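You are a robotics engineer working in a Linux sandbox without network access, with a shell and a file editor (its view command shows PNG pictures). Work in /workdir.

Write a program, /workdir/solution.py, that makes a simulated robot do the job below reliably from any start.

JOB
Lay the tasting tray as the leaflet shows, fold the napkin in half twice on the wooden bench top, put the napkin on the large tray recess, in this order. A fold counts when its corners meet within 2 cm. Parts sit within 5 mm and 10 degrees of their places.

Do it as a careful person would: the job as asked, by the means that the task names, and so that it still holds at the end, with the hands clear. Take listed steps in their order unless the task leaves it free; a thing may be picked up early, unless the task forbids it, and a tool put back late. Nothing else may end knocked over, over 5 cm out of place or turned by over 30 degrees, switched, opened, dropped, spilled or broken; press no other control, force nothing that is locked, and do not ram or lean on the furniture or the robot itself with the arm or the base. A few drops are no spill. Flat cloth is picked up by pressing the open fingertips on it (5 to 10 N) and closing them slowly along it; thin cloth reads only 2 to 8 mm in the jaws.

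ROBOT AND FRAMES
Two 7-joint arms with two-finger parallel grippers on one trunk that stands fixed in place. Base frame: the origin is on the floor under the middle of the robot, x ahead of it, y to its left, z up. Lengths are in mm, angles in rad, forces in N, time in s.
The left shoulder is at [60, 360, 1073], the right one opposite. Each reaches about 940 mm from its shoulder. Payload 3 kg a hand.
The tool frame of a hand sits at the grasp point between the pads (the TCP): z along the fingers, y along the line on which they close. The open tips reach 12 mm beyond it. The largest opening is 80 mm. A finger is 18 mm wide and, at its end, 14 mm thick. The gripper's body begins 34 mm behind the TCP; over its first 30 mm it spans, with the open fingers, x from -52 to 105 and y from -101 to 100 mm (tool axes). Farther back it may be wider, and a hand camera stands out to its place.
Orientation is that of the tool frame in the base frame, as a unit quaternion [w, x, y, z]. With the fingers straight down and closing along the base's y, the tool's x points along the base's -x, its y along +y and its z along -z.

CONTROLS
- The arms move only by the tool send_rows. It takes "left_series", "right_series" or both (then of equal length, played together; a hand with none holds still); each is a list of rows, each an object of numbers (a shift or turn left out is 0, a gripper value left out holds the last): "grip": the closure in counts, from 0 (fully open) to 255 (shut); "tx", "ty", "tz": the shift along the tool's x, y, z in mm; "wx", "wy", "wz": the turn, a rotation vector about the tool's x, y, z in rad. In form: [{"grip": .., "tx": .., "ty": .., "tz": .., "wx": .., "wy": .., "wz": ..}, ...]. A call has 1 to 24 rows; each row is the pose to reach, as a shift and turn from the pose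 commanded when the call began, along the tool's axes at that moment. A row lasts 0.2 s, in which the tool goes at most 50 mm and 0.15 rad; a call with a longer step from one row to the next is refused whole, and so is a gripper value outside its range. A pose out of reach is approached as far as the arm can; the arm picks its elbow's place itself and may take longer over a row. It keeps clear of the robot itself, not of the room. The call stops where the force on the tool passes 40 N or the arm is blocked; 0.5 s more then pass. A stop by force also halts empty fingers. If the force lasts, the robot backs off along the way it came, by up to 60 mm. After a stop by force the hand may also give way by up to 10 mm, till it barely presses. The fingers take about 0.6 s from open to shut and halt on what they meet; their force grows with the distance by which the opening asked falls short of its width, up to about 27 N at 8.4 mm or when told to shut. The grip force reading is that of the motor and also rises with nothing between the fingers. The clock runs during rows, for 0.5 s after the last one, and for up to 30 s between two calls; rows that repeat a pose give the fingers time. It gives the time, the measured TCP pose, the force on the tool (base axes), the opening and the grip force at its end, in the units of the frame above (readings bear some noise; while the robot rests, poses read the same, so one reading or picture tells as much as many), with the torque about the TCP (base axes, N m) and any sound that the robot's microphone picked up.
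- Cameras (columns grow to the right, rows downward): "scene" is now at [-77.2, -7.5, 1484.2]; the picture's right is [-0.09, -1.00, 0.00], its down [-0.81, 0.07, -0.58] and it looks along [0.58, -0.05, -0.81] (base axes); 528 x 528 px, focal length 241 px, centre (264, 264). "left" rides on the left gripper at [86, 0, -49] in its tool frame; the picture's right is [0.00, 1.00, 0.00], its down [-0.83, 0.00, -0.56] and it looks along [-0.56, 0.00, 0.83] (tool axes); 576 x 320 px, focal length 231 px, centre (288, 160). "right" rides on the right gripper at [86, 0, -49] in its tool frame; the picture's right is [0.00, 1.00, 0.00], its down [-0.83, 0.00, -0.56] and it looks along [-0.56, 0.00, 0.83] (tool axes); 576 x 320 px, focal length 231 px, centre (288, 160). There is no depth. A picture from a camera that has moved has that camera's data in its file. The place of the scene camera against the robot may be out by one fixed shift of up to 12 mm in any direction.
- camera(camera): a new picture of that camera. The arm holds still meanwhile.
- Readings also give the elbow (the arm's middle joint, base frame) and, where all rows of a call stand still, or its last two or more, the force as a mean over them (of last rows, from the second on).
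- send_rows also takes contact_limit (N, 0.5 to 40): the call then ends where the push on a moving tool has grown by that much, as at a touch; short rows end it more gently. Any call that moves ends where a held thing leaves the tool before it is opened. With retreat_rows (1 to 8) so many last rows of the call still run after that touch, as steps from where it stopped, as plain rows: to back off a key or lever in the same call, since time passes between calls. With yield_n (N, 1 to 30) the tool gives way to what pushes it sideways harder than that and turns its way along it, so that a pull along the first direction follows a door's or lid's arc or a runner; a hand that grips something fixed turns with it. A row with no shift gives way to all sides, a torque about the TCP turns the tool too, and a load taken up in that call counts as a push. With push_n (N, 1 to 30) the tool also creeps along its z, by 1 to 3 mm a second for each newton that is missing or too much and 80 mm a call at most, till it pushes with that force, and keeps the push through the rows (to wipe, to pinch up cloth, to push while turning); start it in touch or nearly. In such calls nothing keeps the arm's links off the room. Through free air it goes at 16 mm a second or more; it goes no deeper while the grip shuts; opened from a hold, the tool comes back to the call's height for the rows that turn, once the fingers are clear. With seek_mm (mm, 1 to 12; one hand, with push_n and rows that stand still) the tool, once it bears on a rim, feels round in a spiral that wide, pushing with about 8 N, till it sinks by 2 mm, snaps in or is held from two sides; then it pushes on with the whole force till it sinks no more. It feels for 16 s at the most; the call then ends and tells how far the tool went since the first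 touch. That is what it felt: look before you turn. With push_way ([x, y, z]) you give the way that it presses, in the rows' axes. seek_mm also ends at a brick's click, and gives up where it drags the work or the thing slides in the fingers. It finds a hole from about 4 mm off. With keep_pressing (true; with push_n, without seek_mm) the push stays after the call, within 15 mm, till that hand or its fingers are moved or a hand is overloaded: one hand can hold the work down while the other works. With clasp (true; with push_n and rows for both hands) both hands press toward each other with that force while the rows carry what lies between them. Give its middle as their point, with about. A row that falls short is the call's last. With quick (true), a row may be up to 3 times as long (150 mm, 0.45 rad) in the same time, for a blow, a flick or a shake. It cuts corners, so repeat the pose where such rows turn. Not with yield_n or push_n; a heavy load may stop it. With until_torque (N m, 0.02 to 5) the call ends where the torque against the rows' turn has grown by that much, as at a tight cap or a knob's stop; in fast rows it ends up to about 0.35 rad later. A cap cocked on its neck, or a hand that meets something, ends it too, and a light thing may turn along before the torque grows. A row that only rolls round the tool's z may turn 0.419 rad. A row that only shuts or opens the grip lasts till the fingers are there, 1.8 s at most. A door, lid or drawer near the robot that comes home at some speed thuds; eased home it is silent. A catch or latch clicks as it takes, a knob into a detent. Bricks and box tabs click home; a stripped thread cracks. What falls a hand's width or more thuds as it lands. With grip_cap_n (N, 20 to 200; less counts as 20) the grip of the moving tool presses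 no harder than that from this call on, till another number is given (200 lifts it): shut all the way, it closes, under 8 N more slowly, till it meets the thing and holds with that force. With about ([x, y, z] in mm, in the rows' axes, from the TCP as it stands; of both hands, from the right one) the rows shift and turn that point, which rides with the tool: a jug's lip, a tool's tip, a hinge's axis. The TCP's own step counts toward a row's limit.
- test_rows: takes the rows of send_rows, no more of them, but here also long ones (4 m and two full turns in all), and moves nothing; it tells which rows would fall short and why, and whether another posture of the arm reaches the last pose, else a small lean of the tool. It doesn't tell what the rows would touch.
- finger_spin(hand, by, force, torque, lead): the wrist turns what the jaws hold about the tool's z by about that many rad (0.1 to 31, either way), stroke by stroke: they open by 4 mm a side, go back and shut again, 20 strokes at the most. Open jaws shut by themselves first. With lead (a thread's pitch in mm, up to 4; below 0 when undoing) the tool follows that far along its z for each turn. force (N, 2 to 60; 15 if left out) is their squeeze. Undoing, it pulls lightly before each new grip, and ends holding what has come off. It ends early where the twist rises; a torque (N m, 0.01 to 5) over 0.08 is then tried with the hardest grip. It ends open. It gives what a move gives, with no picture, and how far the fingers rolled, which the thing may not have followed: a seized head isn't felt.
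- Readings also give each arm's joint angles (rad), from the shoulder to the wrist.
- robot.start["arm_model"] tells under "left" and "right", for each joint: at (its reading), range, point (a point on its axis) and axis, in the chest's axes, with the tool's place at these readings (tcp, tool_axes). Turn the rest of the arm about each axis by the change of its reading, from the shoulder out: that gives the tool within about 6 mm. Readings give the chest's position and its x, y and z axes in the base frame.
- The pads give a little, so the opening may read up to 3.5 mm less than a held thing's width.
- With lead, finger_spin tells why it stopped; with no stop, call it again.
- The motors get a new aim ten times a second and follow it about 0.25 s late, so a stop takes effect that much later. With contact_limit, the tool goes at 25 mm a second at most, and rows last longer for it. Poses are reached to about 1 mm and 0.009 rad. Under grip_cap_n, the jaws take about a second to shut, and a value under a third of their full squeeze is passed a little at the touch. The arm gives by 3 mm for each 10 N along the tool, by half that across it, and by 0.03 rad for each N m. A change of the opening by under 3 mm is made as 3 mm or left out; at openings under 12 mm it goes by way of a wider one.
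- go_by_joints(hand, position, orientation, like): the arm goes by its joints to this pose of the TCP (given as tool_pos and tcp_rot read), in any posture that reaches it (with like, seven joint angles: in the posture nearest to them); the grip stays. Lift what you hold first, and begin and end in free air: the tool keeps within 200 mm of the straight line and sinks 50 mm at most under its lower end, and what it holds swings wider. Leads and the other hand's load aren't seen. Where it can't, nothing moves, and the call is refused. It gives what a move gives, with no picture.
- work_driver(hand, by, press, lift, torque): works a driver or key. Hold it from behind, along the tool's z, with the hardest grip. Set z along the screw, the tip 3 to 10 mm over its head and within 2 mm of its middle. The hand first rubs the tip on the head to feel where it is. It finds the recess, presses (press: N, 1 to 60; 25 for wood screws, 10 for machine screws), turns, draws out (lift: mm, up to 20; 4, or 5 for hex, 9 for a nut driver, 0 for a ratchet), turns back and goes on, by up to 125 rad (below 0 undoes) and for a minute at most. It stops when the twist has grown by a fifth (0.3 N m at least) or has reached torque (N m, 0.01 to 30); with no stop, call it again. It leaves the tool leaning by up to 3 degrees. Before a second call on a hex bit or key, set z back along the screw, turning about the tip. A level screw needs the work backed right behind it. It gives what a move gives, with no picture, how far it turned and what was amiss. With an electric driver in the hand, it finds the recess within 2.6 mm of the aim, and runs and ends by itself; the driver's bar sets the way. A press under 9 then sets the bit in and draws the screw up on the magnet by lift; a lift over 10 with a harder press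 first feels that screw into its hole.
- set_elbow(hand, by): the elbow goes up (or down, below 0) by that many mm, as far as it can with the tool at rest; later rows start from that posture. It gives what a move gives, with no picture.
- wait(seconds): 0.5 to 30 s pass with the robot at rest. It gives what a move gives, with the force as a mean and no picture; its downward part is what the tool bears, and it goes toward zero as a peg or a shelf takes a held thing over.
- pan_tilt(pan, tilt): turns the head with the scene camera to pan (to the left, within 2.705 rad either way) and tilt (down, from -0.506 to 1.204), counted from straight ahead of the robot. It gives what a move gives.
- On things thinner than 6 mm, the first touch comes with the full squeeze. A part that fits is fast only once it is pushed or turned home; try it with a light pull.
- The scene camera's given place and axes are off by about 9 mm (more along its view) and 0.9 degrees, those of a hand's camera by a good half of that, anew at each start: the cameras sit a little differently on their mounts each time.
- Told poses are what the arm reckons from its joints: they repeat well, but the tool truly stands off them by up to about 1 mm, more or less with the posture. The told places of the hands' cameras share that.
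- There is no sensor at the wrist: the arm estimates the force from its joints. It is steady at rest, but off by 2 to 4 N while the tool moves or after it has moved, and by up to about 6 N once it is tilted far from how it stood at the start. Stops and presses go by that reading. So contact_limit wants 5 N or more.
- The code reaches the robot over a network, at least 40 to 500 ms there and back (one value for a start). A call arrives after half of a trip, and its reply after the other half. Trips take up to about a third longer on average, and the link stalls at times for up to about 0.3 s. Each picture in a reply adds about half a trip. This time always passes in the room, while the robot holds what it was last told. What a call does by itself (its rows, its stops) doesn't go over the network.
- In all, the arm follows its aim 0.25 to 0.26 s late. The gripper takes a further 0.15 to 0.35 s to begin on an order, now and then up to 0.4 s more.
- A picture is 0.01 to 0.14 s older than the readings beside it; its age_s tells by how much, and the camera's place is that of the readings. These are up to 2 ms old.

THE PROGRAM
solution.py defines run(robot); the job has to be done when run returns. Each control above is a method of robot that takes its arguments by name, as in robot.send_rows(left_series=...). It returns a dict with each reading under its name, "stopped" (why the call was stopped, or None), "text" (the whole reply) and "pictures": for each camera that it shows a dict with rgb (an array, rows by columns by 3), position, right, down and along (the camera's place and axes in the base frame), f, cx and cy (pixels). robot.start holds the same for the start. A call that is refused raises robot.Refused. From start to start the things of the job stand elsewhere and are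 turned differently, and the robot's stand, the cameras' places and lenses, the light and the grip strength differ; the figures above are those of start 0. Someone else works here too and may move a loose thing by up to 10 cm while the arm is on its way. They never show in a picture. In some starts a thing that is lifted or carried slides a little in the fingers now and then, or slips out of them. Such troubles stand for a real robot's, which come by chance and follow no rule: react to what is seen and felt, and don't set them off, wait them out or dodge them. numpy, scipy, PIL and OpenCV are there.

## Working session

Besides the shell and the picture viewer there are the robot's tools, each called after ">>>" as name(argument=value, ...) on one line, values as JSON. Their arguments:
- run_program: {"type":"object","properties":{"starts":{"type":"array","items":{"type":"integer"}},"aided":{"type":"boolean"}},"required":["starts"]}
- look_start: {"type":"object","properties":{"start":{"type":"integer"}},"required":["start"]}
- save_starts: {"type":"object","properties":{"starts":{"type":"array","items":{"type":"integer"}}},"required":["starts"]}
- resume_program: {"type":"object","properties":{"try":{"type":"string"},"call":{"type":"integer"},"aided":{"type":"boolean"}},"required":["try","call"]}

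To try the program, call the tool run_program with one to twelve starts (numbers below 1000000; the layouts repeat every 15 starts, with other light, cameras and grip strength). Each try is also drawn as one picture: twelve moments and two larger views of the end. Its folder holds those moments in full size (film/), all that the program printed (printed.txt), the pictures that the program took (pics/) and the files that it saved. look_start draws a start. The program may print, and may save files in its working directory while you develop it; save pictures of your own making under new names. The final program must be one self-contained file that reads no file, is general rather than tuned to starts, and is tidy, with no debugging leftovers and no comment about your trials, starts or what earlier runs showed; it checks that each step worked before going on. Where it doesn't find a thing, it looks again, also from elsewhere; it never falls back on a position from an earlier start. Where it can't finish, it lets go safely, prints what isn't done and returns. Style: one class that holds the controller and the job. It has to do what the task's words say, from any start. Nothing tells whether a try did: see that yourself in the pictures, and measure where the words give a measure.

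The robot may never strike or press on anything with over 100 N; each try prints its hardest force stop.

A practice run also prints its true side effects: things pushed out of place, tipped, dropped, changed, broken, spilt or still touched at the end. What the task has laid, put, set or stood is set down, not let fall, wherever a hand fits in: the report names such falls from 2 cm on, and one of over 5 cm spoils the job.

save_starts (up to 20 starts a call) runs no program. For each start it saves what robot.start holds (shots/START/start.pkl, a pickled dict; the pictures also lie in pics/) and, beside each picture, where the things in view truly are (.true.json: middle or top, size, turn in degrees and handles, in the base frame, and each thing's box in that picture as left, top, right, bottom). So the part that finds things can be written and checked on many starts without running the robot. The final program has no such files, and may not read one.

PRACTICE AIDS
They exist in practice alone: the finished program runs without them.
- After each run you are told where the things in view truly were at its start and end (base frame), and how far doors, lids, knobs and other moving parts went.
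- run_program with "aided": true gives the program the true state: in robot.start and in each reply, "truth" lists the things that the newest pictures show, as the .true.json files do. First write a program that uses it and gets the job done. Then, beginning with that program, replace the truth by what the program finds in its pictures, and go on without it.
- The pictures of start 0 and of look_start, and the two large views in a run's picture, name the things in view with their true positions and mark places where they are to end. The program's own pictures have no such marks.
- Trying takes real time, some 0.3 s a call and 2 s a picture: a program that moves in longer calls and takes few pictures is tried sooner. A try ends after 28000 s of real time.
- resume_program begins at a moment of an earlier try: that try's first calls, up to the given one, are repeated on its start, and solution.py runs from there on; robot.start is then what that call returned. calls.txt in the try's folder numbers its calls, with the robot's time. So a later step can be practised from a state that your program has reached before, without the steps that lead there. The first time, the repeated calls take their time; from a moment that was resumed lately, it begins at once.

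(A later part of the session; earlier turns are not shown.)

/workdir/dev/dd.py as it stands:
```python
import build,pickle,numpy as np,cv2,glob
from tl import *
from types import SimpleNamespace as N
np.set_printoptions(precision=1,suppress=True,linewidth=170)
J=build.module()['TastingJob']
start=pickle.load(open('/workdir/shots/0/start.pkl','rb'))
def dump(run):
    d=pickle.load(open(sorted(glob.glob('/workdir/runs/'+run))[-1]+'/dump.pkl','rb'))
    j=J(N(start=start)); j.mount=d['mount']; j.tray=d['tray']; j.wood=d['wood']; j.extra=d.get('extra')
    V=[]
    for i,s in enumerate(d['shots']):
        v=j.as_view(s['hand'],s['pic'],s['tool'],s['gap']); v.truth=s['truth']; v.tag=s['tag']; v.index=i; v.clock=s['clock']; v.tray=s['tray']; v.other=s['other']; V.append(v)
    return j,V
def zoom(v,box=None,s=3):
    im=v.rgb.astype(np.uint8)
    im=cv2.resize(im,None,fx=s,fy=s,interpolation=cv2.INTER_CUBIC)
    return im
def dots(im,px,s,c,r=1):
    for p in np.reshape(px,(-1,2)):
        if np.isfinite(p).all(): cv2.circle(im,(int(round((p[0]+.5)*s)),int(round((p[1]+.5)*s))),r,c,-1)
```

```bash
cd /workdir/dev; sed -n 330,600p p5_lay.py; cat p2_vision.py
```

```text
        self.set_gap(hand, 0, grip_cap_n=20)
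        self.call("wait", seconds=0.5)
        if not self.holding(hand, part):
            self.set_gap(hand, plan.gap)
            self.line(hand, place + 70 * up, rot)
            return False
        here, frame = self.pose(hand)
        plan.hold = (plan.hold[0] + plan.hold[1] @ (frame.T @ (here - place) * [1, 0, 1]), plan.hold[1])
        return True

    def held_part(self, hand, part, hold):
        """A part with the pose that it has if it is still held so."""
        place, frame = self.pose(hand)
        rot = frame @ hold[1].T
        return Record(**{**vars(part), "place": place - rot @ hold[0], "rot": rot})

    def relief(self, without):
        """A function that gives the height of what stands at or close beside points, apart from one part."""
        cell, low = 2.0, np.array([-420.0, -480.0])
        cells = self.grid(low, (200, 800), cell, 0.0)[..., :2]
        heights = np.where((np.abs(cells) < self.TRAY_HALF).all(-1), self.TRAY_DEPTH, self.PLATE - self.TRAY_BASE)

        def indices(points):
            found = ((self.to_tray(points)[..., :2] - low) / cell).round().astype(int)
            return tuple(np.moveaxis(np.clip(found, 0, np.array(heights.shape) - 1), -1, 0))

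        points = self.obstacles(without, rim=False)
        np.maximum.at(heights, indices(points), points[:, 2] - self.tray[2])
        heights = cv2.dilate(heights, cv2.getStructuringElement(cv2.MORPH_ELLIPSE, (9, 9))) + self.tray[2]
        return lambda points: heights[indices(points)]

    def underside(self, part, hold):
        """Points under the hand and under the part that it holds (tool frame), and the room that each needs."""
        hand = [(x, y, high[2]) for low, high in self.hand_boxes(self.WIDTH[part.kind])
                for x in np.linspace(low[0], high[0], 2 + int((high[0] - low[0]) / 12))
                for y in np.linspace(low[1], high[1], 2 + int((high[1] - low[1]) / 12))]
        shape = (self.surface_points(part) - part.place) @ part.rot
        shape = np.unique(shape[:, :2].round(), axis=0)
        if part.kind == "fork":
            shape = np.r_[shape[::2], shape[::2] + [54, 0]]
        held = (np.c_[shape, np.full(len(shape), -self.STANCE[part.kind])] - hold[0]) @ hold[1]
        return np.r_[hand, held], np.r_[np.full(len(hand), 3.0), np.full(len(held), self.HEADROOM[part.kind])]

    def turning(self, hand, place, rot):
        """Orientations from the hand's present one to another, the way round that the wrist allows."""
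        frame, wrist = self.pose(hand)[1], self.posture(hand, place, rot)
        change = self.heading(rot[:, 1]) - self.heading(frame[:, 1])
        expected = 0.0 if wrist is None else np.degrees(wrist[6] - self.joints(hand)[6]) * self.WRIST_SENSE[hand]
        change = expected + self.wrap(change - expected)
        rest = Rotation.from_matrix((self.turn("z", change) @ frame).T @ rot).as_rotvec()
        return [self.turn("z", t * change) @ frame @ cv2.Rodrigues(t * rest)[0]
                for t in np.linspace(0, 1, 2 + int(abs(change) / 12))]

    def route(self, slot, hand, hold, place, rot):
        """The lowest way for a held part to a pose of the tool: to a spot with room to turn, then in from one side."""
        part, (here, frame) = self.loose[slot], self.pose(hand)
        relief, (points, room) = self.relief(slot), self.underside(part, hold)
        upright = self.turn("z", self.heading((rot @ hold[1].T)[:, 0])) @ hold[1]
        turns = self.turning(hand, place, rot if part.kind != "card" else upright)

        def leg(start, end, rots):
            spots = np.linspace(start, end, max(len(rots), 2 + int(np.linalg.norm((end - start)[:2]) / 10)))
            rots = np.array([rots[int(t)] for t in np.linspace(0.5, len(rots) - 0.5, len(spots))])
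            offsets = np.einsum("kij,nj->kni", rots, points)
            needs = (relief(spots[:, None] + offsets) + room - offsets[..., 2]).max(1)
            return [(np.r_[spot[:2], need], rot) for spot, need, rot in zip(spots, needs, rots)]

        def within_reach(way):
            return all(self.posture(hand, *way[k]) is not None for k in {0, len(way) // 2, -1})

        goal, lean = self.to_tray(place), Rotation.from_matrix(turns[-1].T @ rot).as_rotvec()
        leaning = [turns[-1] @ cv2.Rodrigues(t * lean)[0] for t in np.linspace(0, 1, 6)]
        pivots = [here] + [self.from_tray((x, y, 0)) for x in (-215, -165, -45, 0)
                           for y in (goal[1], goal[1] - 75, 60, 110, self.to_tray(here)[1])]
        outs = [leg(here, pivot, turns[:1]) + spin for pivot in pivots if within_reach(spin := leg(pivot, pivot, turns))]
        ways = [leg(here, place, turns + leaning)]
        for shift in ((0, 0, 0), (-60, 0, 0), (-150, 0, 0), (0, -70, 0), (0, 80, 0), (0, 125, 0), (-20, 125, 0)):
            entry = self.from_tray(goal + shift)
            for before, after in [(leaning, leaning[-1:])] + [(leaning[:1], leaning)] * (part.kind == "card"):
                last = leg(entry, place, after)
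                if within_reach(last):
                    ways += [out + leg(out[-1][0], entry, before) + last for out in outs]

        def cost(way):
            heights = np.array([spot[2] for spot, _ in way]) - self.bench - hold[0][2] - self.STANCE[part.kind]
            slants = [1 - (turned @ hold[1].T)[2, 2] for _, turned in way]
            return heights.max() + np.sum(heights + 10) / 120 + 6 * np.sum(slants)

        ways.sort(key=cost)
        return next((way for way in ways[:25] if all(self.posture(hand, *pose) is not None for pose in way[::4])), ways[0])

    def carry(self, slot, hand, hold, place, rot):
        """Carries a held part to a pose of the tool, close over what is under it so that it cannot fall far."""
        part, (here, frame) = self.loose[slot], self.pose(hand)
        way = self.route(slot, hand, hold, place, rot)
        heights = ndimage.maximum_filter1d([spot[2] for spot, _ in way[:-1]] + [max(place[2], way[-1][0][2])], 5)
        poses = [(np.r_[spot[:2], height], turned) for (spot, turned), height in zip(way, heights)]
        poses = [((here + poses[0][0]) / 2, frame)] + poses[:-1:2] + poses[-1:]
        for first in range(0, len(poses), 10):
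            if not self.follow({hand: poses[first:first + 10]}, step=30) or not self.holding(hand, part):
                raise self.Trouble(f"the {part.name} did not get to its place in the fingers")

    def fork_hold(self, view, part, hold):
        """How a fork lies in the fingers by the hand's own picture, as it may have slid along them."""
        place, frame = view.tool
        held = self.held_part(view.hand, part, hold)
        fits = [self.fit_part(Record(**{**vars(held), "place": held.place + shift * held.rot[:, 0]}), [view],
                              np.array([8, 0.3, 0.5, 0.2, 1, 0.3]), (4, 2), held.rot) for shift in range(-36, 37, 9)]
        fit = max(fits, key=lambda fit: self.overlap(view, fit))
        slide = (fit.place - held.place) @ held.rot[:, 0]
        return hold if abs(slide) < 3 or fit.support < 0.5 else (hold[0] - [slide, 0, 0], hold[1])

    def overlap(self, view, part):
        """How well a part's shape covers the pixels of its colour."""
        mask = np.zeros(view.clear.shape, np.float32)
        pixels = self.project(view, part.place + self.hull_points(part.kind) @ part.rot.T)
        cv2.fillConvexPoly(mask, cv2.convexHull(np.round(pixels).astype(np.int32)), 1.0)
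        return float(np.sum(mask * view.clear * (self.likeness(view, part.name) - 0.4)))

    def put_down(self, slot, hand, plan, relay):
        """Carries a held part to its goal, sets it down there and lets go."""
        part = self.loose[slot]
        turned = self.turn("z", self.tray[3]).T @ plan.goal[1]
        hover = self.HEADROOM[part.kind] + (5 if part.kind != "card" else 10)

        def target(lift):
            if plan.lean:
                place, rot = self.leaning_card(plan.lean, 2.5)
            else:
                place = plan.goal[0] if relay else self.seat(slot).place
                rot = self.turn("z", self.tray[3]) @ turned
            return self.tool_for(place + lift * rot[:, 2], rot, plan.hold)

        self.carry(slot, hand, plan.hold, *target(hover))
        for _ in range(3):
            view = self.shoot(hand)
            if not self.holding(hand, part):
                raise self.Trouble(f"the {part.name} slipped out of the fingers")
            if not self.track_tray(view) and not relay and self.tray_has_moved():
                self.carry(slot, hand, plan.hold, *target(hover))
                view = self.shoot(hand)
                self.track_tray(view)
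            if part.kind == "fork":
                plan.hold = self.fork_hold(view, part, plan.hold)
            if not relay and self.clearance(*target(0), self.WIDTH[part.kind], self.obstacles(slot, rim=False)) < -2:
                return self.put_aside(slot, hand, plan)
            self.settle(hand, *target(hover), within=0.4)
            self.line(hand, *target(1.0 if part.kind == "fork" else -0.5), step=1.3, contact_limit=7)
            here, frame = self.pose(hand)
            upright = self.held_part(hand, part, plan.hold).rot[:, 2]
            early = (here - target(0)[0]) @ upright - (3.0 if plan.lean else 0.0)
            if early < 5.5 or part.kind == "fork":
                break
            # It touched down too soon: it has slid out along the fingers.
            plan.hold = (plan.hold[0] + (early + 1) * plan.hold[1][:, 2] / plan.hold[1][2, 2], plan.hold[1])
            hover = 9
            self.line(hand, here + hover * upright, frame, step=4)
        if plan.lean:
            # The foot's far edge rests on the slot's far rim: drawn back to the near wall, it drops in.
            here = here + self.turn("z", self.tray[3]) @ [-4.0, 0, 0.3]
            self.line(hand, here, frame, step=0.8)
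            self.line(hand, here - 4.5 * upright, frame, step=0.6, contact_limit=7)
        self.set_gap(hand, self.RELEASE_GAP[part.kind])
        here, frame = self.pose(hand)
        self.loose[slot] = self.held_part(hand, part, plan.hold)
        if plan.lean:
            self.loose[slot] = self.seat(slot)
            here = self.tool_for(self.seat(slot).place, self.seat(slot).rot, plan.hold)[0]
            self.line(hand, here, frame, step=3)
        self.line(hand, here + 35 * self.UP, frame, step=8)
        self.line(hand, here + 60 * self.UP, frame)
        return not relay

    def put_aside(self, slot, hand, plan):
        """Sets a part that cannot be seated as it is held down in the large recess, to be taken afresh."""
        part = self.seat(slot)
        plan.goal, plan.lean = (self.from_tray((-35, 60, self.STANCE[part.kind])), plan.goal[1]), 0
        return self.put_down(slot, hand, plan, True)

    def look_at_seat(self, place, pitch, distance):
        views = [self.look_at("right", place, distance, yaw, pitch, (0, 12, 24)) for yaw in (-25, 25)]
        views = [view for view in views if view is not None]
        if not views or not self.track_tray(views[-1]):
            self.refind_tray()
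        return views

    def measure_seated(self, slot, views):
        """A part fitted to the pictures at its hollow, and whether it sits in it."""
        seat = self.seat(slot)
        slack = np.array([8, 8, 2, 8, 8, 10.0]) if seat.kind != "fork" else np.array([8, 8, 3, 1, 6, 10.0])
        part = self.fit_part(seat, views, slack, (6, 3, 2, 2))
        top = self.SHAPES[seat.kind][0][2] * (part.rot[:, 2] - self.UP) * (seat.kind == "cake")
        off = (part.place + top - seat.place) @ seat.rot
        askew = np.degrees(Rotation.from_matrix(seat.rot.T @ part.rot).magnitude())
        seen = part.support > 0.45 or (part.kind == "cake" and part.pearls == len(views) > 0)
        return part, bool(seen and np.abs(off[:2]).max() < 3.1 and abs(off[2]) < 2.5 and askew < 5.5)

    def check_seated(self, slot):
        """Looks whether a part sits in its hollow, and enters it as laid or loose."""
        self.laid[slot] = self.seat(slot)
        views = self.look_at_seat(self.seat(slot).place, *((12, 190) if slot == "card" else (-5, 170)))
        part, sits = self.measure_seated(slot, views)
        del self.laid[slot]
        self.loose.pop(slot, None)
        (self.laid if sits else self.loose)[slot] = part
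        return sits

    def check_tray(self):
        """Looks over all that has been laid, and lays again what no longer sits in its hollow."""
        self.take_turn("right")
        views = self.look_at_seat(self.from_tray((-10, -110, 20)), 5, 235)
        for slot in list(self.laid):
            if not self.measure_seated(slot, views)[1] and not self.check_seated(slot):
                self.lay(slot)

    def let_go(self, hand):
        """Sets down whatever the hand still holds, opens it and lifts it clear."""
        here, frame = self.pose(hand)
        if self.state[hand + "_grasp_force"] > 5 and self.gap(hand) > 0.5:
            self.line(hand, np.r_[here[:2], self.bench + self.hand_depth(frame) + 1], frame, step=5, contact_limit=7)
        self.set_gap(hand, min(self.gap(hand) + 14, 80))
        here, frame = self.pose(hand)
        self.line(hand, np.r_[here[:2], max(here[2], self.bench + 130)], frame, step=20)
        self.set_gap(hand, 80)

    def lay(self, slot):
        """Brings one part into its hollow, by way of the large recess where one grasp will not do."""
        for _ in range(7):
            self.inspect(slot)
            options = [(self.plan_move(slot, "right", False), "right", False)]
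            if options[0][0] is None or options[0][0].tight:
                options += [(self.plan_move(slot, hand, True), hand, True) for hand in self.HANDS]
            options = [option for option in options if option[0] is not None]
            if not options:
                raise self.Trouble(f"the {slot} is out of reach")
            plan, hand, relay = min(options, key=lambda option: (option[0].tight, option[2], option[0].cost))
            if not self.pick(slot, hand, plan):
                continue
            try:
                if self.put_down(slot, hand, plan, relay) and self.check_seated(slot):
                    return
            except self.Trouble:
                self.loose[slot] = self.held_part(hand, self.loose[slot], plan.hold)
                self.let_go(hand)
                self.take_turn("right")
                self.refind_tray()
        raise self.Trouble(f"the {slot} does not sit in its place")

    def lay_tray(self, views):
        """The leaflet's steps: the four cakes, the card, the two forks."""
        for view in views:
            self.note_parts(view)
        for slot in self.CAKES + ("card",):
            if slot not in self.loose:
                self.search_for(slot)
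        while cakes := [name for name in self.CAKES if name not in self.laid]:
            plans = {name: self.plan_move(name, "right", False) for name in cakes if name in self.loose}
            # Those at the back go first, as they are not to be carried over the others.
            self.lay(min(cakes, key=lambda name: (plans[name].cost if plans.get(name) else 20) - self.HOLLOWS[name][0] / 12))
        for slot in ("card", "inner fork", "outer fork"):
            self.lay(slot)
        self.check_tray()

    # ------------------------------------------------------------------ pictures

    def as_view(self, hand, picture, tool, gap):
        """A hand camera's picture with all that is needed to measure in it."""
        rgb = np.asarray(picture["rgb"], np.float32)[..., :3]
        view = Record(hand=hand, rgb=rgb, smooth=cv2.GaussianBlur(rgb, (0, 0), 0.7), tool=tool, gap=gap,
                      place=np.array(picture["position"], float), f=float(picture["f"]),
                      axes=Rotation.from_matrix(np.array([picture[k] for k in ("right", "down", "along")]).T).as_matrix(),
                      centre=np.array([picture["cx"], picture["cy"]], float) - 0.5)
        view.clear = self.clear_of_fingers(view)
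        return view

    def shoot(self, hand):
        picture = self.robot.camera(camera=hand)["pictures"][hand]
        return self.as_view(hand, picture, self.pose(hand), self.gap(hand))

    def camera_pose(self, view, mount=None):
        """Where the camera truly is: its told pose corrected by the measured error of its mount."""
        mount = self.mount[view.hand] if mount is None else mount
        return view.place + view.axes @ mount[:3], view.axes @ cv2.Rodrigues(np.radians(mount[3:]))[0]

    def project(self, view, points, mount=None):
        place, axes = self.camera_pose(view, mount)
        local = (np.asarray(points, float) - place) @ axes
        return view.centre + view.f * local[..., :2] / np.maximum(local[..., 2:], 1.0)

    def rays(self, view, pixels):
        place, axes = self.camera_pose(view)
        flat = (np.asarray(pixels, float) - view.centre) / view.f
        return place, self.unit(np.concatenate([flat, np.ones_like(flat[..., :1])], -1) @ axes.T)

    def on_level(self, view, pixels, height):
        """The points at this height that the pixels show."""
        place, ways = self.rays(view, pixels)
        return place + ways * (height - place[2]) / np.minimum(ways[..., 2:], -1e-3)

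    @staticmethod
    def sample(image, pixels):
        """The image's values at fractional pixels; zero outside it."""
        flat = np.asarray(pixels, np.float32).reshape(-1, 2)
        width = 1024
        padded = np.zeros((-(-len(flat) // width) * width, 2), np.float32)
        padded[:len(flat)] = np.clip(flat, -1e4, 1e4)
        values = cv2.remap(image.astype(np.float32, copy=False), padded.reshape(-1, width, 2), None, cv2.INTER_LINEAR)
        return values.reshape(len(padded), -1)[:len(flat)].reshape(np.shape(pixels)[:-1] + image.shape[2:])

    def clear_of_fingers(self, view):
        """A mask of the pixels that the hand's own fingers do not cover."""
        mask = np.ones(view.rgb.shape[:2], np.uint8)
        place, rot = view.tool
        slack = 1.5 if self.mount[view.hand].any() else 9.0
        for side in (-1, 1):
            corners = [(x * (half + slack), side * (view.gap / 2 + y), z)
                       for z, half, inner, outer in ((self.TIP + slack, 9, 0, 14), (-10, 9, 0, 17), (-34, 11, 0, 28))
                       for x in (-1, 1) for y in (inner - slack, outer + slack)]
            pixels = self.project(view, place + np.array(corners) @ rot.T)
            cv2.fillConvexPoly(mask, cv2.convexHull(np.round(pixels).astype(np.int32)), 0)
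        mask[:2], mask[-2:], mask[:, :2], mask[:, -2:] = 0, 0, 0, 0
        return mask.astype(np.float32)

    def look_at(self, hand, target, distance, yaw=0.0, pitch=0.0, nearby=(0,)):
        """A picture of a point from a distance, from the first of the nearby pitches within reach, or None."""
        for extra in nearby:
            rot = self.facing(yaw, pitch + extra)
            place = np.asarray(target, float) - rot @ (self.CAMERA_IN_TOOL + distance * np.array([-0.56, 0.0, 0.83]))
            if self.travel(hand, place, rot):
                return self.shoot(hand)
        return None

    @staticmethod
    def grid(low, high, cell, height):
        """Level points in rows along x and columns along y."""
        xs, ys = np.arange(low[0], high[0], cell), np.arange(low[1], high[1], cell)
        return np.stack(np.broadcast_arrays(xs[:, None], ys[None, :], height), -1).astype(float)

    def edge_offsets(self, view, pixels, normals, reach, image, sign):
        """How far along each normal the image has its steepest step, and how steep that is.
        sign 1 wants it brighter along the normal, -1 darker and 0 takes any change of colour."""
        steps = np.arange(-reach - 1, reach + 1.25, 0.5)
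        along = np.array([-1.0, 0.0, 1.0])[:, None, None, None] * normals[:, None, ::-1] * [1, -1]
        line = pixels[:, None] + steps[:, None] * normals[:, None]
        profile = self.sample(image, line + along).mean(0)
        slope = profile[:, 2:] - profile[:, :-2]
        slope = sign * slope if sign else np.linalg.norm(slope, axis=-1)
        best = np.argmax(slope * (1 - 0.3 * (steps[1:-1] / (reach + 1)) ** 2), 1)
        inner = np.clip(best, 1, slope.shape[1] - 2)
        before, peak, after = (slope[np.arange(len(best)), inner + k] for k in (-1, 0, 1))
        shift = np.clip(0.5 * (before - after) / np.minimum(before - 2 * peak + after, -1e-6), -1, 1)
        seen = (self.sample(view.clear, line).min(1) > 0.99) & (best == inner)
        return steps[1:-1][inner] + 0.5 * shift, np.where(seen, peak, 0.0)

    def image_normals(self, view, points, tangents, outward):
        """The pixels of points on edges, and the edges' normals in the picture, on the outward side."""
        pixels = self.project(view, points)
        normals = self.unit(self.project(view, points + tangents) - pixels)[:, ::-1] * [1, -1]
        side = np.sum(normals * (self.project(view, points + outward) - pixels), 1)
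        return pixels, normals * np.where(side < 0, -1, 1)[:, None]
```

```bash
cd /workdir/dev; cat rs.py mv2.py; python3 rs.py 053 2>&1 | cut -c1-210 | head -190
```

```text
import sys,glob,re
# rs.py RUN: the napkin's story, short
for d in sorted(glob.glob('/workdir/runs/'+sys.argv[1]+'*'),key=lambda s:int(s.split('start')[-1].split('_')[0])):
    L=open(d+'/log.txt').read().split('\n'); k=[i for i,l in enumerate(L) if 'LAID' in l]
    out='== '+d.split('/')[-1]+(' TRAYFAIL' if k and 'Traceback' in ' '.join(L[:k[0]]) else '')+' '
    for l in L[k[0] if k else 0:]:
        w=re.sub(r'\s+',' ',l).replace('[ ','[').replace(', ',',').replace('array','').split(' ')
        if len(w)<2: continue
        t,r=w[0],' '.join(w[2:])
        if w[1]=='pinch': out+=' P('+re.sub(r'[lr] y\S+ p\S+ gap ','',r)[:-1]+')'
        elif w[1]=='caught': out+=' C(%s)'%' '.join(w[4:])
        elif w[1]=='stretch': out+=' S'+w[4]
        elif w[1]=='STEP' and w[2]=='draw_tail': out+=' TAIL'
        elif w[1]=='NOTE': out+=' !'+r[:40]
        elif w[1] in('STOP','SHORT'): out+=' '+w[1]
        elif w[1]=='MARK' and w[2]=='tips': out+=' K'+' '.join(w[3:5])
        elif w[1]=='MARK' and (len(sys.argv)<3 or re.search(sys.argv[2],r)): out+='\n'+t+' '+r
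        elif 'Error' in l: out+='\n'+l
    print(out)
import sys,re
from sv import *
# mv2.py RUN cols scale regex: the survey picture before each log line that matches
ims=[];lab=[]
for d in sorted(glob.glob('/workdir/runs/'+sys.argv[1]+'*'),key=lambda s:int(s.split('start')[-1].split('_')[0])):
    name=d.split('/')[-1]; T=[float(l.split()[0]) for l in open(d+'/log.txt') if re.search(sys.argv[4],l)][:int(sys.argv[5]) if len(sys.argv)>5 else 99]
    if not T: continue
    j,V=dump(name); o=pickle.load(open(d+'/dump.pkl','rb'))['more']['lane'].origin; last=None
    for t in T:
        v=[v for v in V if v.clock<=t+.6 and v.hand=='left'][-1]
        C=np.array([x['own_corners'] for x in v.truth if x['name']=='napkin'])
        if last is not None and C.shape==last.shape and np.abs(C-last).max()<2: continue
        last=C; ims.append(top(j,v,float(sys.argv[3]),(520,920,o[1]-210,o[1]+210))); lab.append('%s t%.0f'%(name[9:],v.clock))
sheet(ims,int(sys.argv[2]),'/tmp/a.png',lab,1); print(len(ims))
== 053_start0 
504 ridge gap 44.0
516 middles None 267,127,1 217,54,1 283,-102,1 389,76,1 P(2.4 c3@60) C(c1@27) S336 K[102. -36.] P(2.0 c0@17) S261
672 middles [[[41,133],[196,141]],[[64,-177],[219,-162]]] 222,125,17 288,-170,7 62,-176,7 40,136,1 !the napkin is out of reach
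679 middles [[[40,134],[195,140]],[[64,-177],[219,-162]]] 222,125,17 288,-170,7 62,-176,7 40,136,1 !the napkin is out of reach
686 middles [[[40,133],[195,141]],[[64,-176],[219,-162]]] 222,125,17 288,-170,7 62,-176,7 40,136,1 !the napkin is out of reach
694 middles [[[39,134],[195,140]],[[64,-176],[219,-162]]] 222,125,17 288,-170,7 62,-176,7 40,136,1 !the napkin is out of reach
== 053_start1 
586 ridge gap 30.0
601 middles None 198,108,2 183,29,9 281,-97,1 232,64,21 P(6.8 c2@32) C(c0@44) S333 K[161. -42.] P(1.9 c1@9) S230
770 middles [[[9,131],[165,131]],[[37,-171],[192,-160]]] 273,-139,10 216,126,3 11,134,1 39,-174,1 P(1.9 c1@40; 1.9 c0@71) S265
835 folded 311 True 321x155 fill 0.97 [7 13] 56,-165,10 46,151,1 45,158,1 52,-153,8
875 strip 3.0 len 286 sides 76 76 -24,63,-3 286,76,1 291,77,1 -10,75,-2
896 far [289.4 75.2] gap 2.2 227,82,51 287,76,1 292,75,1 225,82,44
904 f2 released [5 9 9 14 18 23] 280,80,1 288,76,1 297,74,1 275,80,1
918 f2 done 280,81,1 289,76,1 297,74,1 275,80,1
926 folded 155 True 160x159 fill 0.95 [5 8 10 15 18 23] 277,76,1 285,71,1 293,70,1 272,75,1
949 square [-166. 235.] 1 164x163 [4 9 11 14 20 23] P(3.5 c0@153)
1001 square [-2. 2.] -9 167x162 [2 12 15 17 27 29]
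1001 folded 155 True 167x162 fill 0.91 [2 12 15 17 27 29] 220,-198,11 231,-184,10 236,-173,10 221,-196,11
1016 square [-0. 1.] -1 167x162 [1 12 15 17 27 29]
1016 folded 155 True 167x162 fill 0.92 [1 12 15 17 27 29] 213,-209,11 223,-195,10 226,-183,10 214,-208,11
1026 final [-2. -3. 3.] [1 12 15 17 27 29]
== 053_start2 
613 ridge gap 30.0
628 middles None 256,127,2 238,32,1 289,-106,1 341,86,1 P(2.0 c2@45) C(c0@32 c1@65) S316 K[169. 45.] P(2.0 c3@15) S302
809 middles [[[29,138],[183,152]],[[64,-159],[219,-147]]] 240,-133,2 64,-163,1 24,141,12 246,167,3 !the napkin is out of reach
818 middles [[[28,138],[183,152]],[[64,-158],[220,-147]]] 240,-133,2 64,-163,1 24,141,12 246,167,3 !the napkin is out of reach
828 middles [[[27,138],[183,153]],[[64,-158],[219,-147]]] 240,-133,2 64,-163,1 24,141,12 246,167,3 !the napkin is out of reach
838 middles [[[27,138],[182,152]],[[64,-159],[219,-147]]] 240,-133,2 64,-163,1 24,141,12 246,167,3 !the napkin is out of reach
== 053_start3 
463 ridge gap 30.0
475 middles None 247,113,1 216,39,1 269,-105,1 375,70,1 P(2.4 c3@55) C(c1@24) S377 K[102. -53.] P(2.1 c0@20) S268
623 middles [[[41,151],[196,153]],[[63,-155],[218,-146]]] 226,141,13 260,-151,2 61,-159,1 43,151,1 !the napkin is out of reach
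630 middles [[[41,151],[196,153]],[[63,-156],[218,-147]]] 226,141,13 260,-151,2 61,-159,1 43,151,1 !the napkin is out of reach
637 middles [[[42,151],[197,153]],[[63,-156],[218,-146]]] 226,141,13 260,-151,2 61,-159,1 43,151,1 !the napkin is out of reach
645 middles [[[42,152],[198,153]],[[64,-155],[218,-146]]] 226,141,13 260,-151,2 61,-159,1 43,151,1 !the napkin is out of reach
== 053_start4 
565 ridge gap 30.0
580 middles None 253,84,1 219,4,1 276,-179,1 310,43,3 P(2.4 c2@52) C(c0@33) S362 K[135. -33.] P(2.0 c3@14) S255
726 middles [[[8,137],[163,147]],[[61,-169],[215,-147]]] 255,-149,1 62,-171,9 7,138,1 244,151,5 P(2.0 c3@69; 2.0 c0@40) S264
795 folded 311 False 337x167 fill 0.89 [24 39] 71,-176,7 44,-148,4 49,161,1 44,138,1
795 middles None 71,-176,7 44,-148,4 49,161,1 44,138,1 P(2.2 c2@145) !the hanging tip of the napkin was not ca TAIL
952 middles None 191,-83,1 303,-176,1 234,-80,10 204,-5,1 P(7.5 c2@26 c0@29) C(c1@14) S283 TAIL K[111. -13.] SHORT !a hand was stopped on its way to the nap TAIL
1139 middles None 181,-11,3 257,-102,5 350,-116,3 63,-33,1 P(2.0 c3@40 c0@49) C(c1@16) S387 K[157. -35.] P(2.0 c0@17) S274
== 053_start5 
494 ridge gap 44.0
507 middles None 247,88,2 219,-2,1 294,-141,1 304,33,5 P(2.0 c2@36) C(c0@34) S357 K[147. -65.] !a hand was stopped on its way to the nap TAIL
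628 middles None 231,-120,26 214,-118,3 53,-41,6 207,2,25 P(10.4 c3@9) C(c3@52 c0@60) S295 TAIL K[173. -37.] SHORT !a hand was stopped on its way to the nap SHORT TAIL
754 middles None 258,-148,14 168,-28,10 247,-105,9 217,-101,10 P(4.1 c3@63 c2@66) C(c0@26 c1@68) S260 TAIL K[49. -55.] P(29.5 c2@44) SHORT K[51. -70.] STOP P(3.4 c2@24) !the napkin slipped out of the fingers TA
919 middles None 196,-152,1 147,-54,3 36,-53,5 248,-5,27 P(3.4 c0@115) C(c2@27) S279 TAIL K[63. 25.] P(2.2 c0@12) S440 K[185. -55.] P(1.7 c1@18 c3@29) S256
1128 middles [[[-15,134],[141,142]],[[39,-163],[193,-141]]] -12,136,0 288,149,14 315,-150,11 36,-163,12 P(2.0 c1@134; 2.0 c2@123) S265
== 053_start6 
675 ridge gap 30.0
692 middles None 259,146,1 235,62,1 313,-84,1 363,100,1 P(2.2 c2@65) C(c0@22 c1@48) S305 TAIL K[61. 9.] P(2.3 c2@14) S439 K[134. -31.] P(9.1 c1@6 c3@17) S298
941 middles [[[11,148],[167,152]],[[40,-158],[196,-149]]] 241,-150,2 216,122,9 11,149,1 39,-161,1 P(1.9 c1@38; 1.9 c0@45) S257
1011 folded 311 True 330x160 fill 0.93 [17 26] 69,-168,9 47,141,1 46,158,1 49,-153,1
1050 strip 1.3 len 295 sides 76 78 -24,58,-11 279,79,1 296,79,1 -9,78,-3
1069 strip 0.6 len 293 sides 77 77 -24,59,-19 277,78,1 294,79,1 -14,79,-6 !the napkin's end did not stay in the fin
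1098 folded 311 True 318x157 fill 0.94 [17 28] -22,42,-23 276,65,1 293,66,1 -14,63,-7
1118 strip 0.6 len 292 sides 78 77 -21,59,-22 277,77,1 294,78,1 -13,80,-6 !the napkin's end did not stay in the fin
1146 folded 311 True 317x157 fill 0.94 [17 28] -21,42,-24 276,65,1 293,66,1 -14,63,-7
1166 strip 0.6 len 293 sides 78 77 -21,58,-24 277,78,1 294,79,1 -13,80,-7 !the napkin's end did not stay in the fin
== 053_start7 
587 ridge gap 44.0
598 middles None 235,111,1 225,24,1 290,-118,1 384,67,1 P(8.6 c3@48) C(c1@38 c0@56) S360 K[92. -37.] P(2.2 c0@19) S272
741 middles [[[52,130],[207,142]],[[95,-180],[248,-155]]] 247,155,16 237,-143,2 94,-178,13 53,131,3 !the napkin is out of reach
749 middles [[[53,130],[209,142]],[[97,-180],[251,-155]]] 247,155,16 237,-143,2 94,-178,13 53,131,3 !the napkin is out of reach
756 middles [[[53,132],[208,142]],[[95,-181],[248,-156]]] 247,155,16 237,-143,2 94,-178,13 53,131,3 !the napkin is out of reach
763 middles [[[52,131],[208,142]],[[96,-181],[250,-155]]] 247,155,16 237,-143,2 94,-178,13 53,131,3 !the napkin is out of reach
== 053_start9 
529 ridge gap 44.0
542 middles None 247,118,1 216,34,1 285,-126,1 371,88,1 P(2.3 c2@84) C(c0@30 c1@56) S322 K[134. -8.] P(2.0 c1@10) S263
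712 middles [[[7,142],[162,151]],[[66,-161],[215,-119]]] 246,-148,1 241,153,2 4,144,1 65,-160,7 !the napkin is out of reach
720 middles [[[7,143],[162,152]],[[66,-161],[216,-119]]] 246,-148,1 241,153,2 4,144,1 65,-160,7 !the napkin is out of reach
729 middles [[[8,142],[163,151]],[[66,-161],[216,-119]]] 246,-148,1 241,153,2 4,144,1 65,-160,7 !the napkin is out of reach
738 middles [[[7,142],[162,151]],[[66,-161],[216,-119]]] 246,-148,1 241,153,2 4,144,1 65,-160,7 !the napkin is out of reach
== 053_start12 
510 ridge gap 44.0
522 middles None 257,99,2 250,7,1 302,-124,1 348,76,1 P(2.1 c3@55) C(c1@28) S353 K[85. -12.] P(2.1 c0@19) S301
668 middles [[[44,164],[200,161]],[[42,-143],[198,-142]]] 234,160,12 229,-134,10 40,-147,1 45,163,7 P(4.0 c0@29; 2.1 c1@22) S265
728 folded 311 True 318x159 fill 0.96 [11 12] 54,164,4 56,-150,4 47,-156,7 49,154,8
760 strip 1.8 len 289 sides 78 76 294,71,4 -16,72,-4 -22,79,-5 284,75,9
780 far [291.8 75.9] gap 2.1 294,71,4 221,68,52 225,76,58 284,75,10
786 f2 released [2 6 7 9 11 13] 295,70,5 282,67,5 291,74,4 289,73,3
798 f2 done 295,70,4 283,68,4 291,75,4 290,74,3
805 folded 155 True 163x160 fill 0.92 [2 7 7 9 10 12] 293,64,4 281,62,4 288,69,4 287,68,3
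825 square [-115. 251.] -4 162x156 [1 6 7 10 11 13] P(1.9 c1@144)
870 square [-6. -4.] 11 162x158 [3 4 5 10 11 13]
870 folded 155 True 162x158 fill 0.96 [3 4 5 10 11 13] 165,-228,11 168,-238,13 160,-228,13 162,-230,12
883 square [-0. 1.] 1 162x157 [3 4 5 10 11 13]
883 folded 155 True 162x157 fill 0.96 [3 4 5 10 11 13] 183,-207,11 184,-218,13 178,-207,13 180,-209,12
892 final [-3. 1. 4.] [3 4 5 10 11 13]
== 053_start13 
496 ridge gap 30.0
509 middles None 264,134,2 222,58,1 295,-88,1 348,88,1 P(1.9 c3@57) C(c1@33) S363 K[110. -33.] P(1.9 c0@19) S264
641 middles [[[41,139],[196,146]],[[71,-175],[225,-152]]] 237,150,12 242,-151,2 72,-167,14 41,139,1 P(1.9 c0@35; 2.2 c1@28) S265
698 folded 311 False 329x225 fill 0.74 [62 214] 58,105,1 172,-161,4 -31,-86,-38 48,166,2
698 middles None 58,105,1 172,-161,4 -31,-86,-38 48,166,2 P(2.4 c0@117) C(c1@13 c2@49) S271 TAIL K[134. -63.] SHORT !a hand was stopped on its way to the nap SHORT TAIL
829 middles None 248,-15,5 158,2,19 331,-165,1 144,-46,4 P(1.9 c3@22) C(c1@29 c2@70) S386 K[148. -92.] !a hand was stopped on its way to the nap TAIL
944 middles None 181,-146,3 231,-100,23 273,-181,2 113,33,2 P(1.9 c0@50 c1@63) C(c2@24 c1@67) S274 TAIL K[44. -82.] SHORT !a hand was stopped on its way to the nap SHORT TAIL
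== 053_start14 
532 ridge gap 30.0
545 middles None 235,133,2 214,60,1 277,-92,1 348,100,1 P(2.1 c2@38) C(c0@19) S372 K[181. -21.] P(2.7 c1@24 c3@26) S244
687 middles None 214,-150,1 246,121,2 72,146,18 229,129,2 P(2.1 c3@15 c1@26) C(c0@24) S291 TAIL K[91. -69.] SHORT !a hand was stopped on its way to the nap SHORT TAIL
825 middles None 227,-159,16 265,-26,1 87,-67,8 201,-80,5 P(3.6 c3@34 c1@35) C(c0@22) S180 TAIL K[150. -41.] SHORT !a hand was stopped on its way to the nap SHORT TAIL
966 middles None 226,-106,13 317,-59,2 138,-34,7 260,-61,8 P(2.4 c1@22 c3@58) C(c1@51) S356 K[132. -92.] !a hand was stopped on its way to the nap TAIL
1105 middles None -9,-513,-114 14,-616,-166 67,-559,12 137,-446,1 P(4.5 c3@63) C(c1@27) S356 K[170. -4.] P(2.1 c0@17 c2@52) S263
```

```bash
cd /workdir/dev; cat sv.py; cat fake2.py; python3 mv2.py 053 4 0.9 'MARK middles \[' 1
```

```text
import sys,glob
from dd import *
# sv.py RUNPREFIX cols scale tag... : top views (ortho) with true corners, of the pictures whose tag holds one of the words
def top(j,v,s=1.0,box=None):
    x0,x1,y0,y1=box or (530,950,j.tray[1]+170,j.tray[1]+650)
    xs=x1-(np.arange(int((x1-x0)*s))+.5)/s; ys=y1-(np.arange(int((y1-y0)*s))+.5)/s
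    X=np.stack(np.broadcast_arrays(xs[:,None],ys[None,:],j.bench+2),-1)
    im=j.sample(v.rgb,j.project(v,X)); im=np.clip(im*(200/np.percentile(v.rgb[...,0],85)),0,255).astype(np.uint8)
    P=lambda p:(int((y1-p[1])*s),int((x1-p[0])*s))
    for t in v.truth:
        if t['name']=='napkin':
            for k,c in enumerate(t['own_corners']):
                col=(255,0,0) if c[2]<760 else (255,255,0)
                cv2.circle(im,P(c),3,col,1); cv2.putText(im,'%d'%k,P(np.array(c)+[3,-3,0]),0,0.45,col)
    return im
if __name__=='__main__':
    ims=[];lab=[]
    for d in sorted(glob.glob('/workdir/runs/'+sys.argv[1]+'*'),key=lambda s:int(s.split('start')[-1].split('_')[0])):
        name=d.split('/')[-1]; j,V=dump(name)
        for v in V:
            if any(k in v.tag or k==str(v.index) for k in sys.argv[4:]):
                ims.append(top(j,v,float(sys.argv[3]))); lab.append('%s %d t%.0f %s %s'%(name[9:],v.index,v.clock,v.hand[0],v.tag[:18]))
    sheet(ims,int(sys.argv[2]),'/tmp/a.png',lab,1); print(len(ims))
from fake import *
for run in sys.argv[1:]:
    f=Fake(run); W=[v for v in f.V if 'survey' in v.tag][:2]; f.tray=W[0].tray
    b=J.find_brink(f,W) or N(origin=np.array([550.,f.tray[1]+410]),yaw=0.); f.lane=J.find_lane(f,b,W[1]); print(run,f.lane.origin); f.stage=''
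    f.take_turn('left')
    for x,p in ((-230,-28),(-150,-20)): f.shot=False; f.look_at('left',f.over_bench(f.from_tray((x,410,0)),0),360,0,p,(0,10)); print(f.shot,end=' ')
    f.off=(0,0); f.length=350
    f.rim_hold=lambda o:(f.spot(270,50),(-90,-180))
    f.see_corner=lambda near:f.C(near-[25,0],0)
    spans=iter([290,400,270,260])
    def st(most):
        (l,R),r=f.pose('left'),f.pose('right')[0]; f.line('left',r+f.unit(l-r)*next(spans),R); print(' stretch'); return f.span()
    f.stretch=st
    f.spread_napkin(N(points=np.array([f.spot(280,0)])))
    print(' fold'); f.take_turn('left')
    f.first_fold([N(tip=f.spot(170,155*s),inward=f.level(-90*s)) for s in(1,-1)])
11
```

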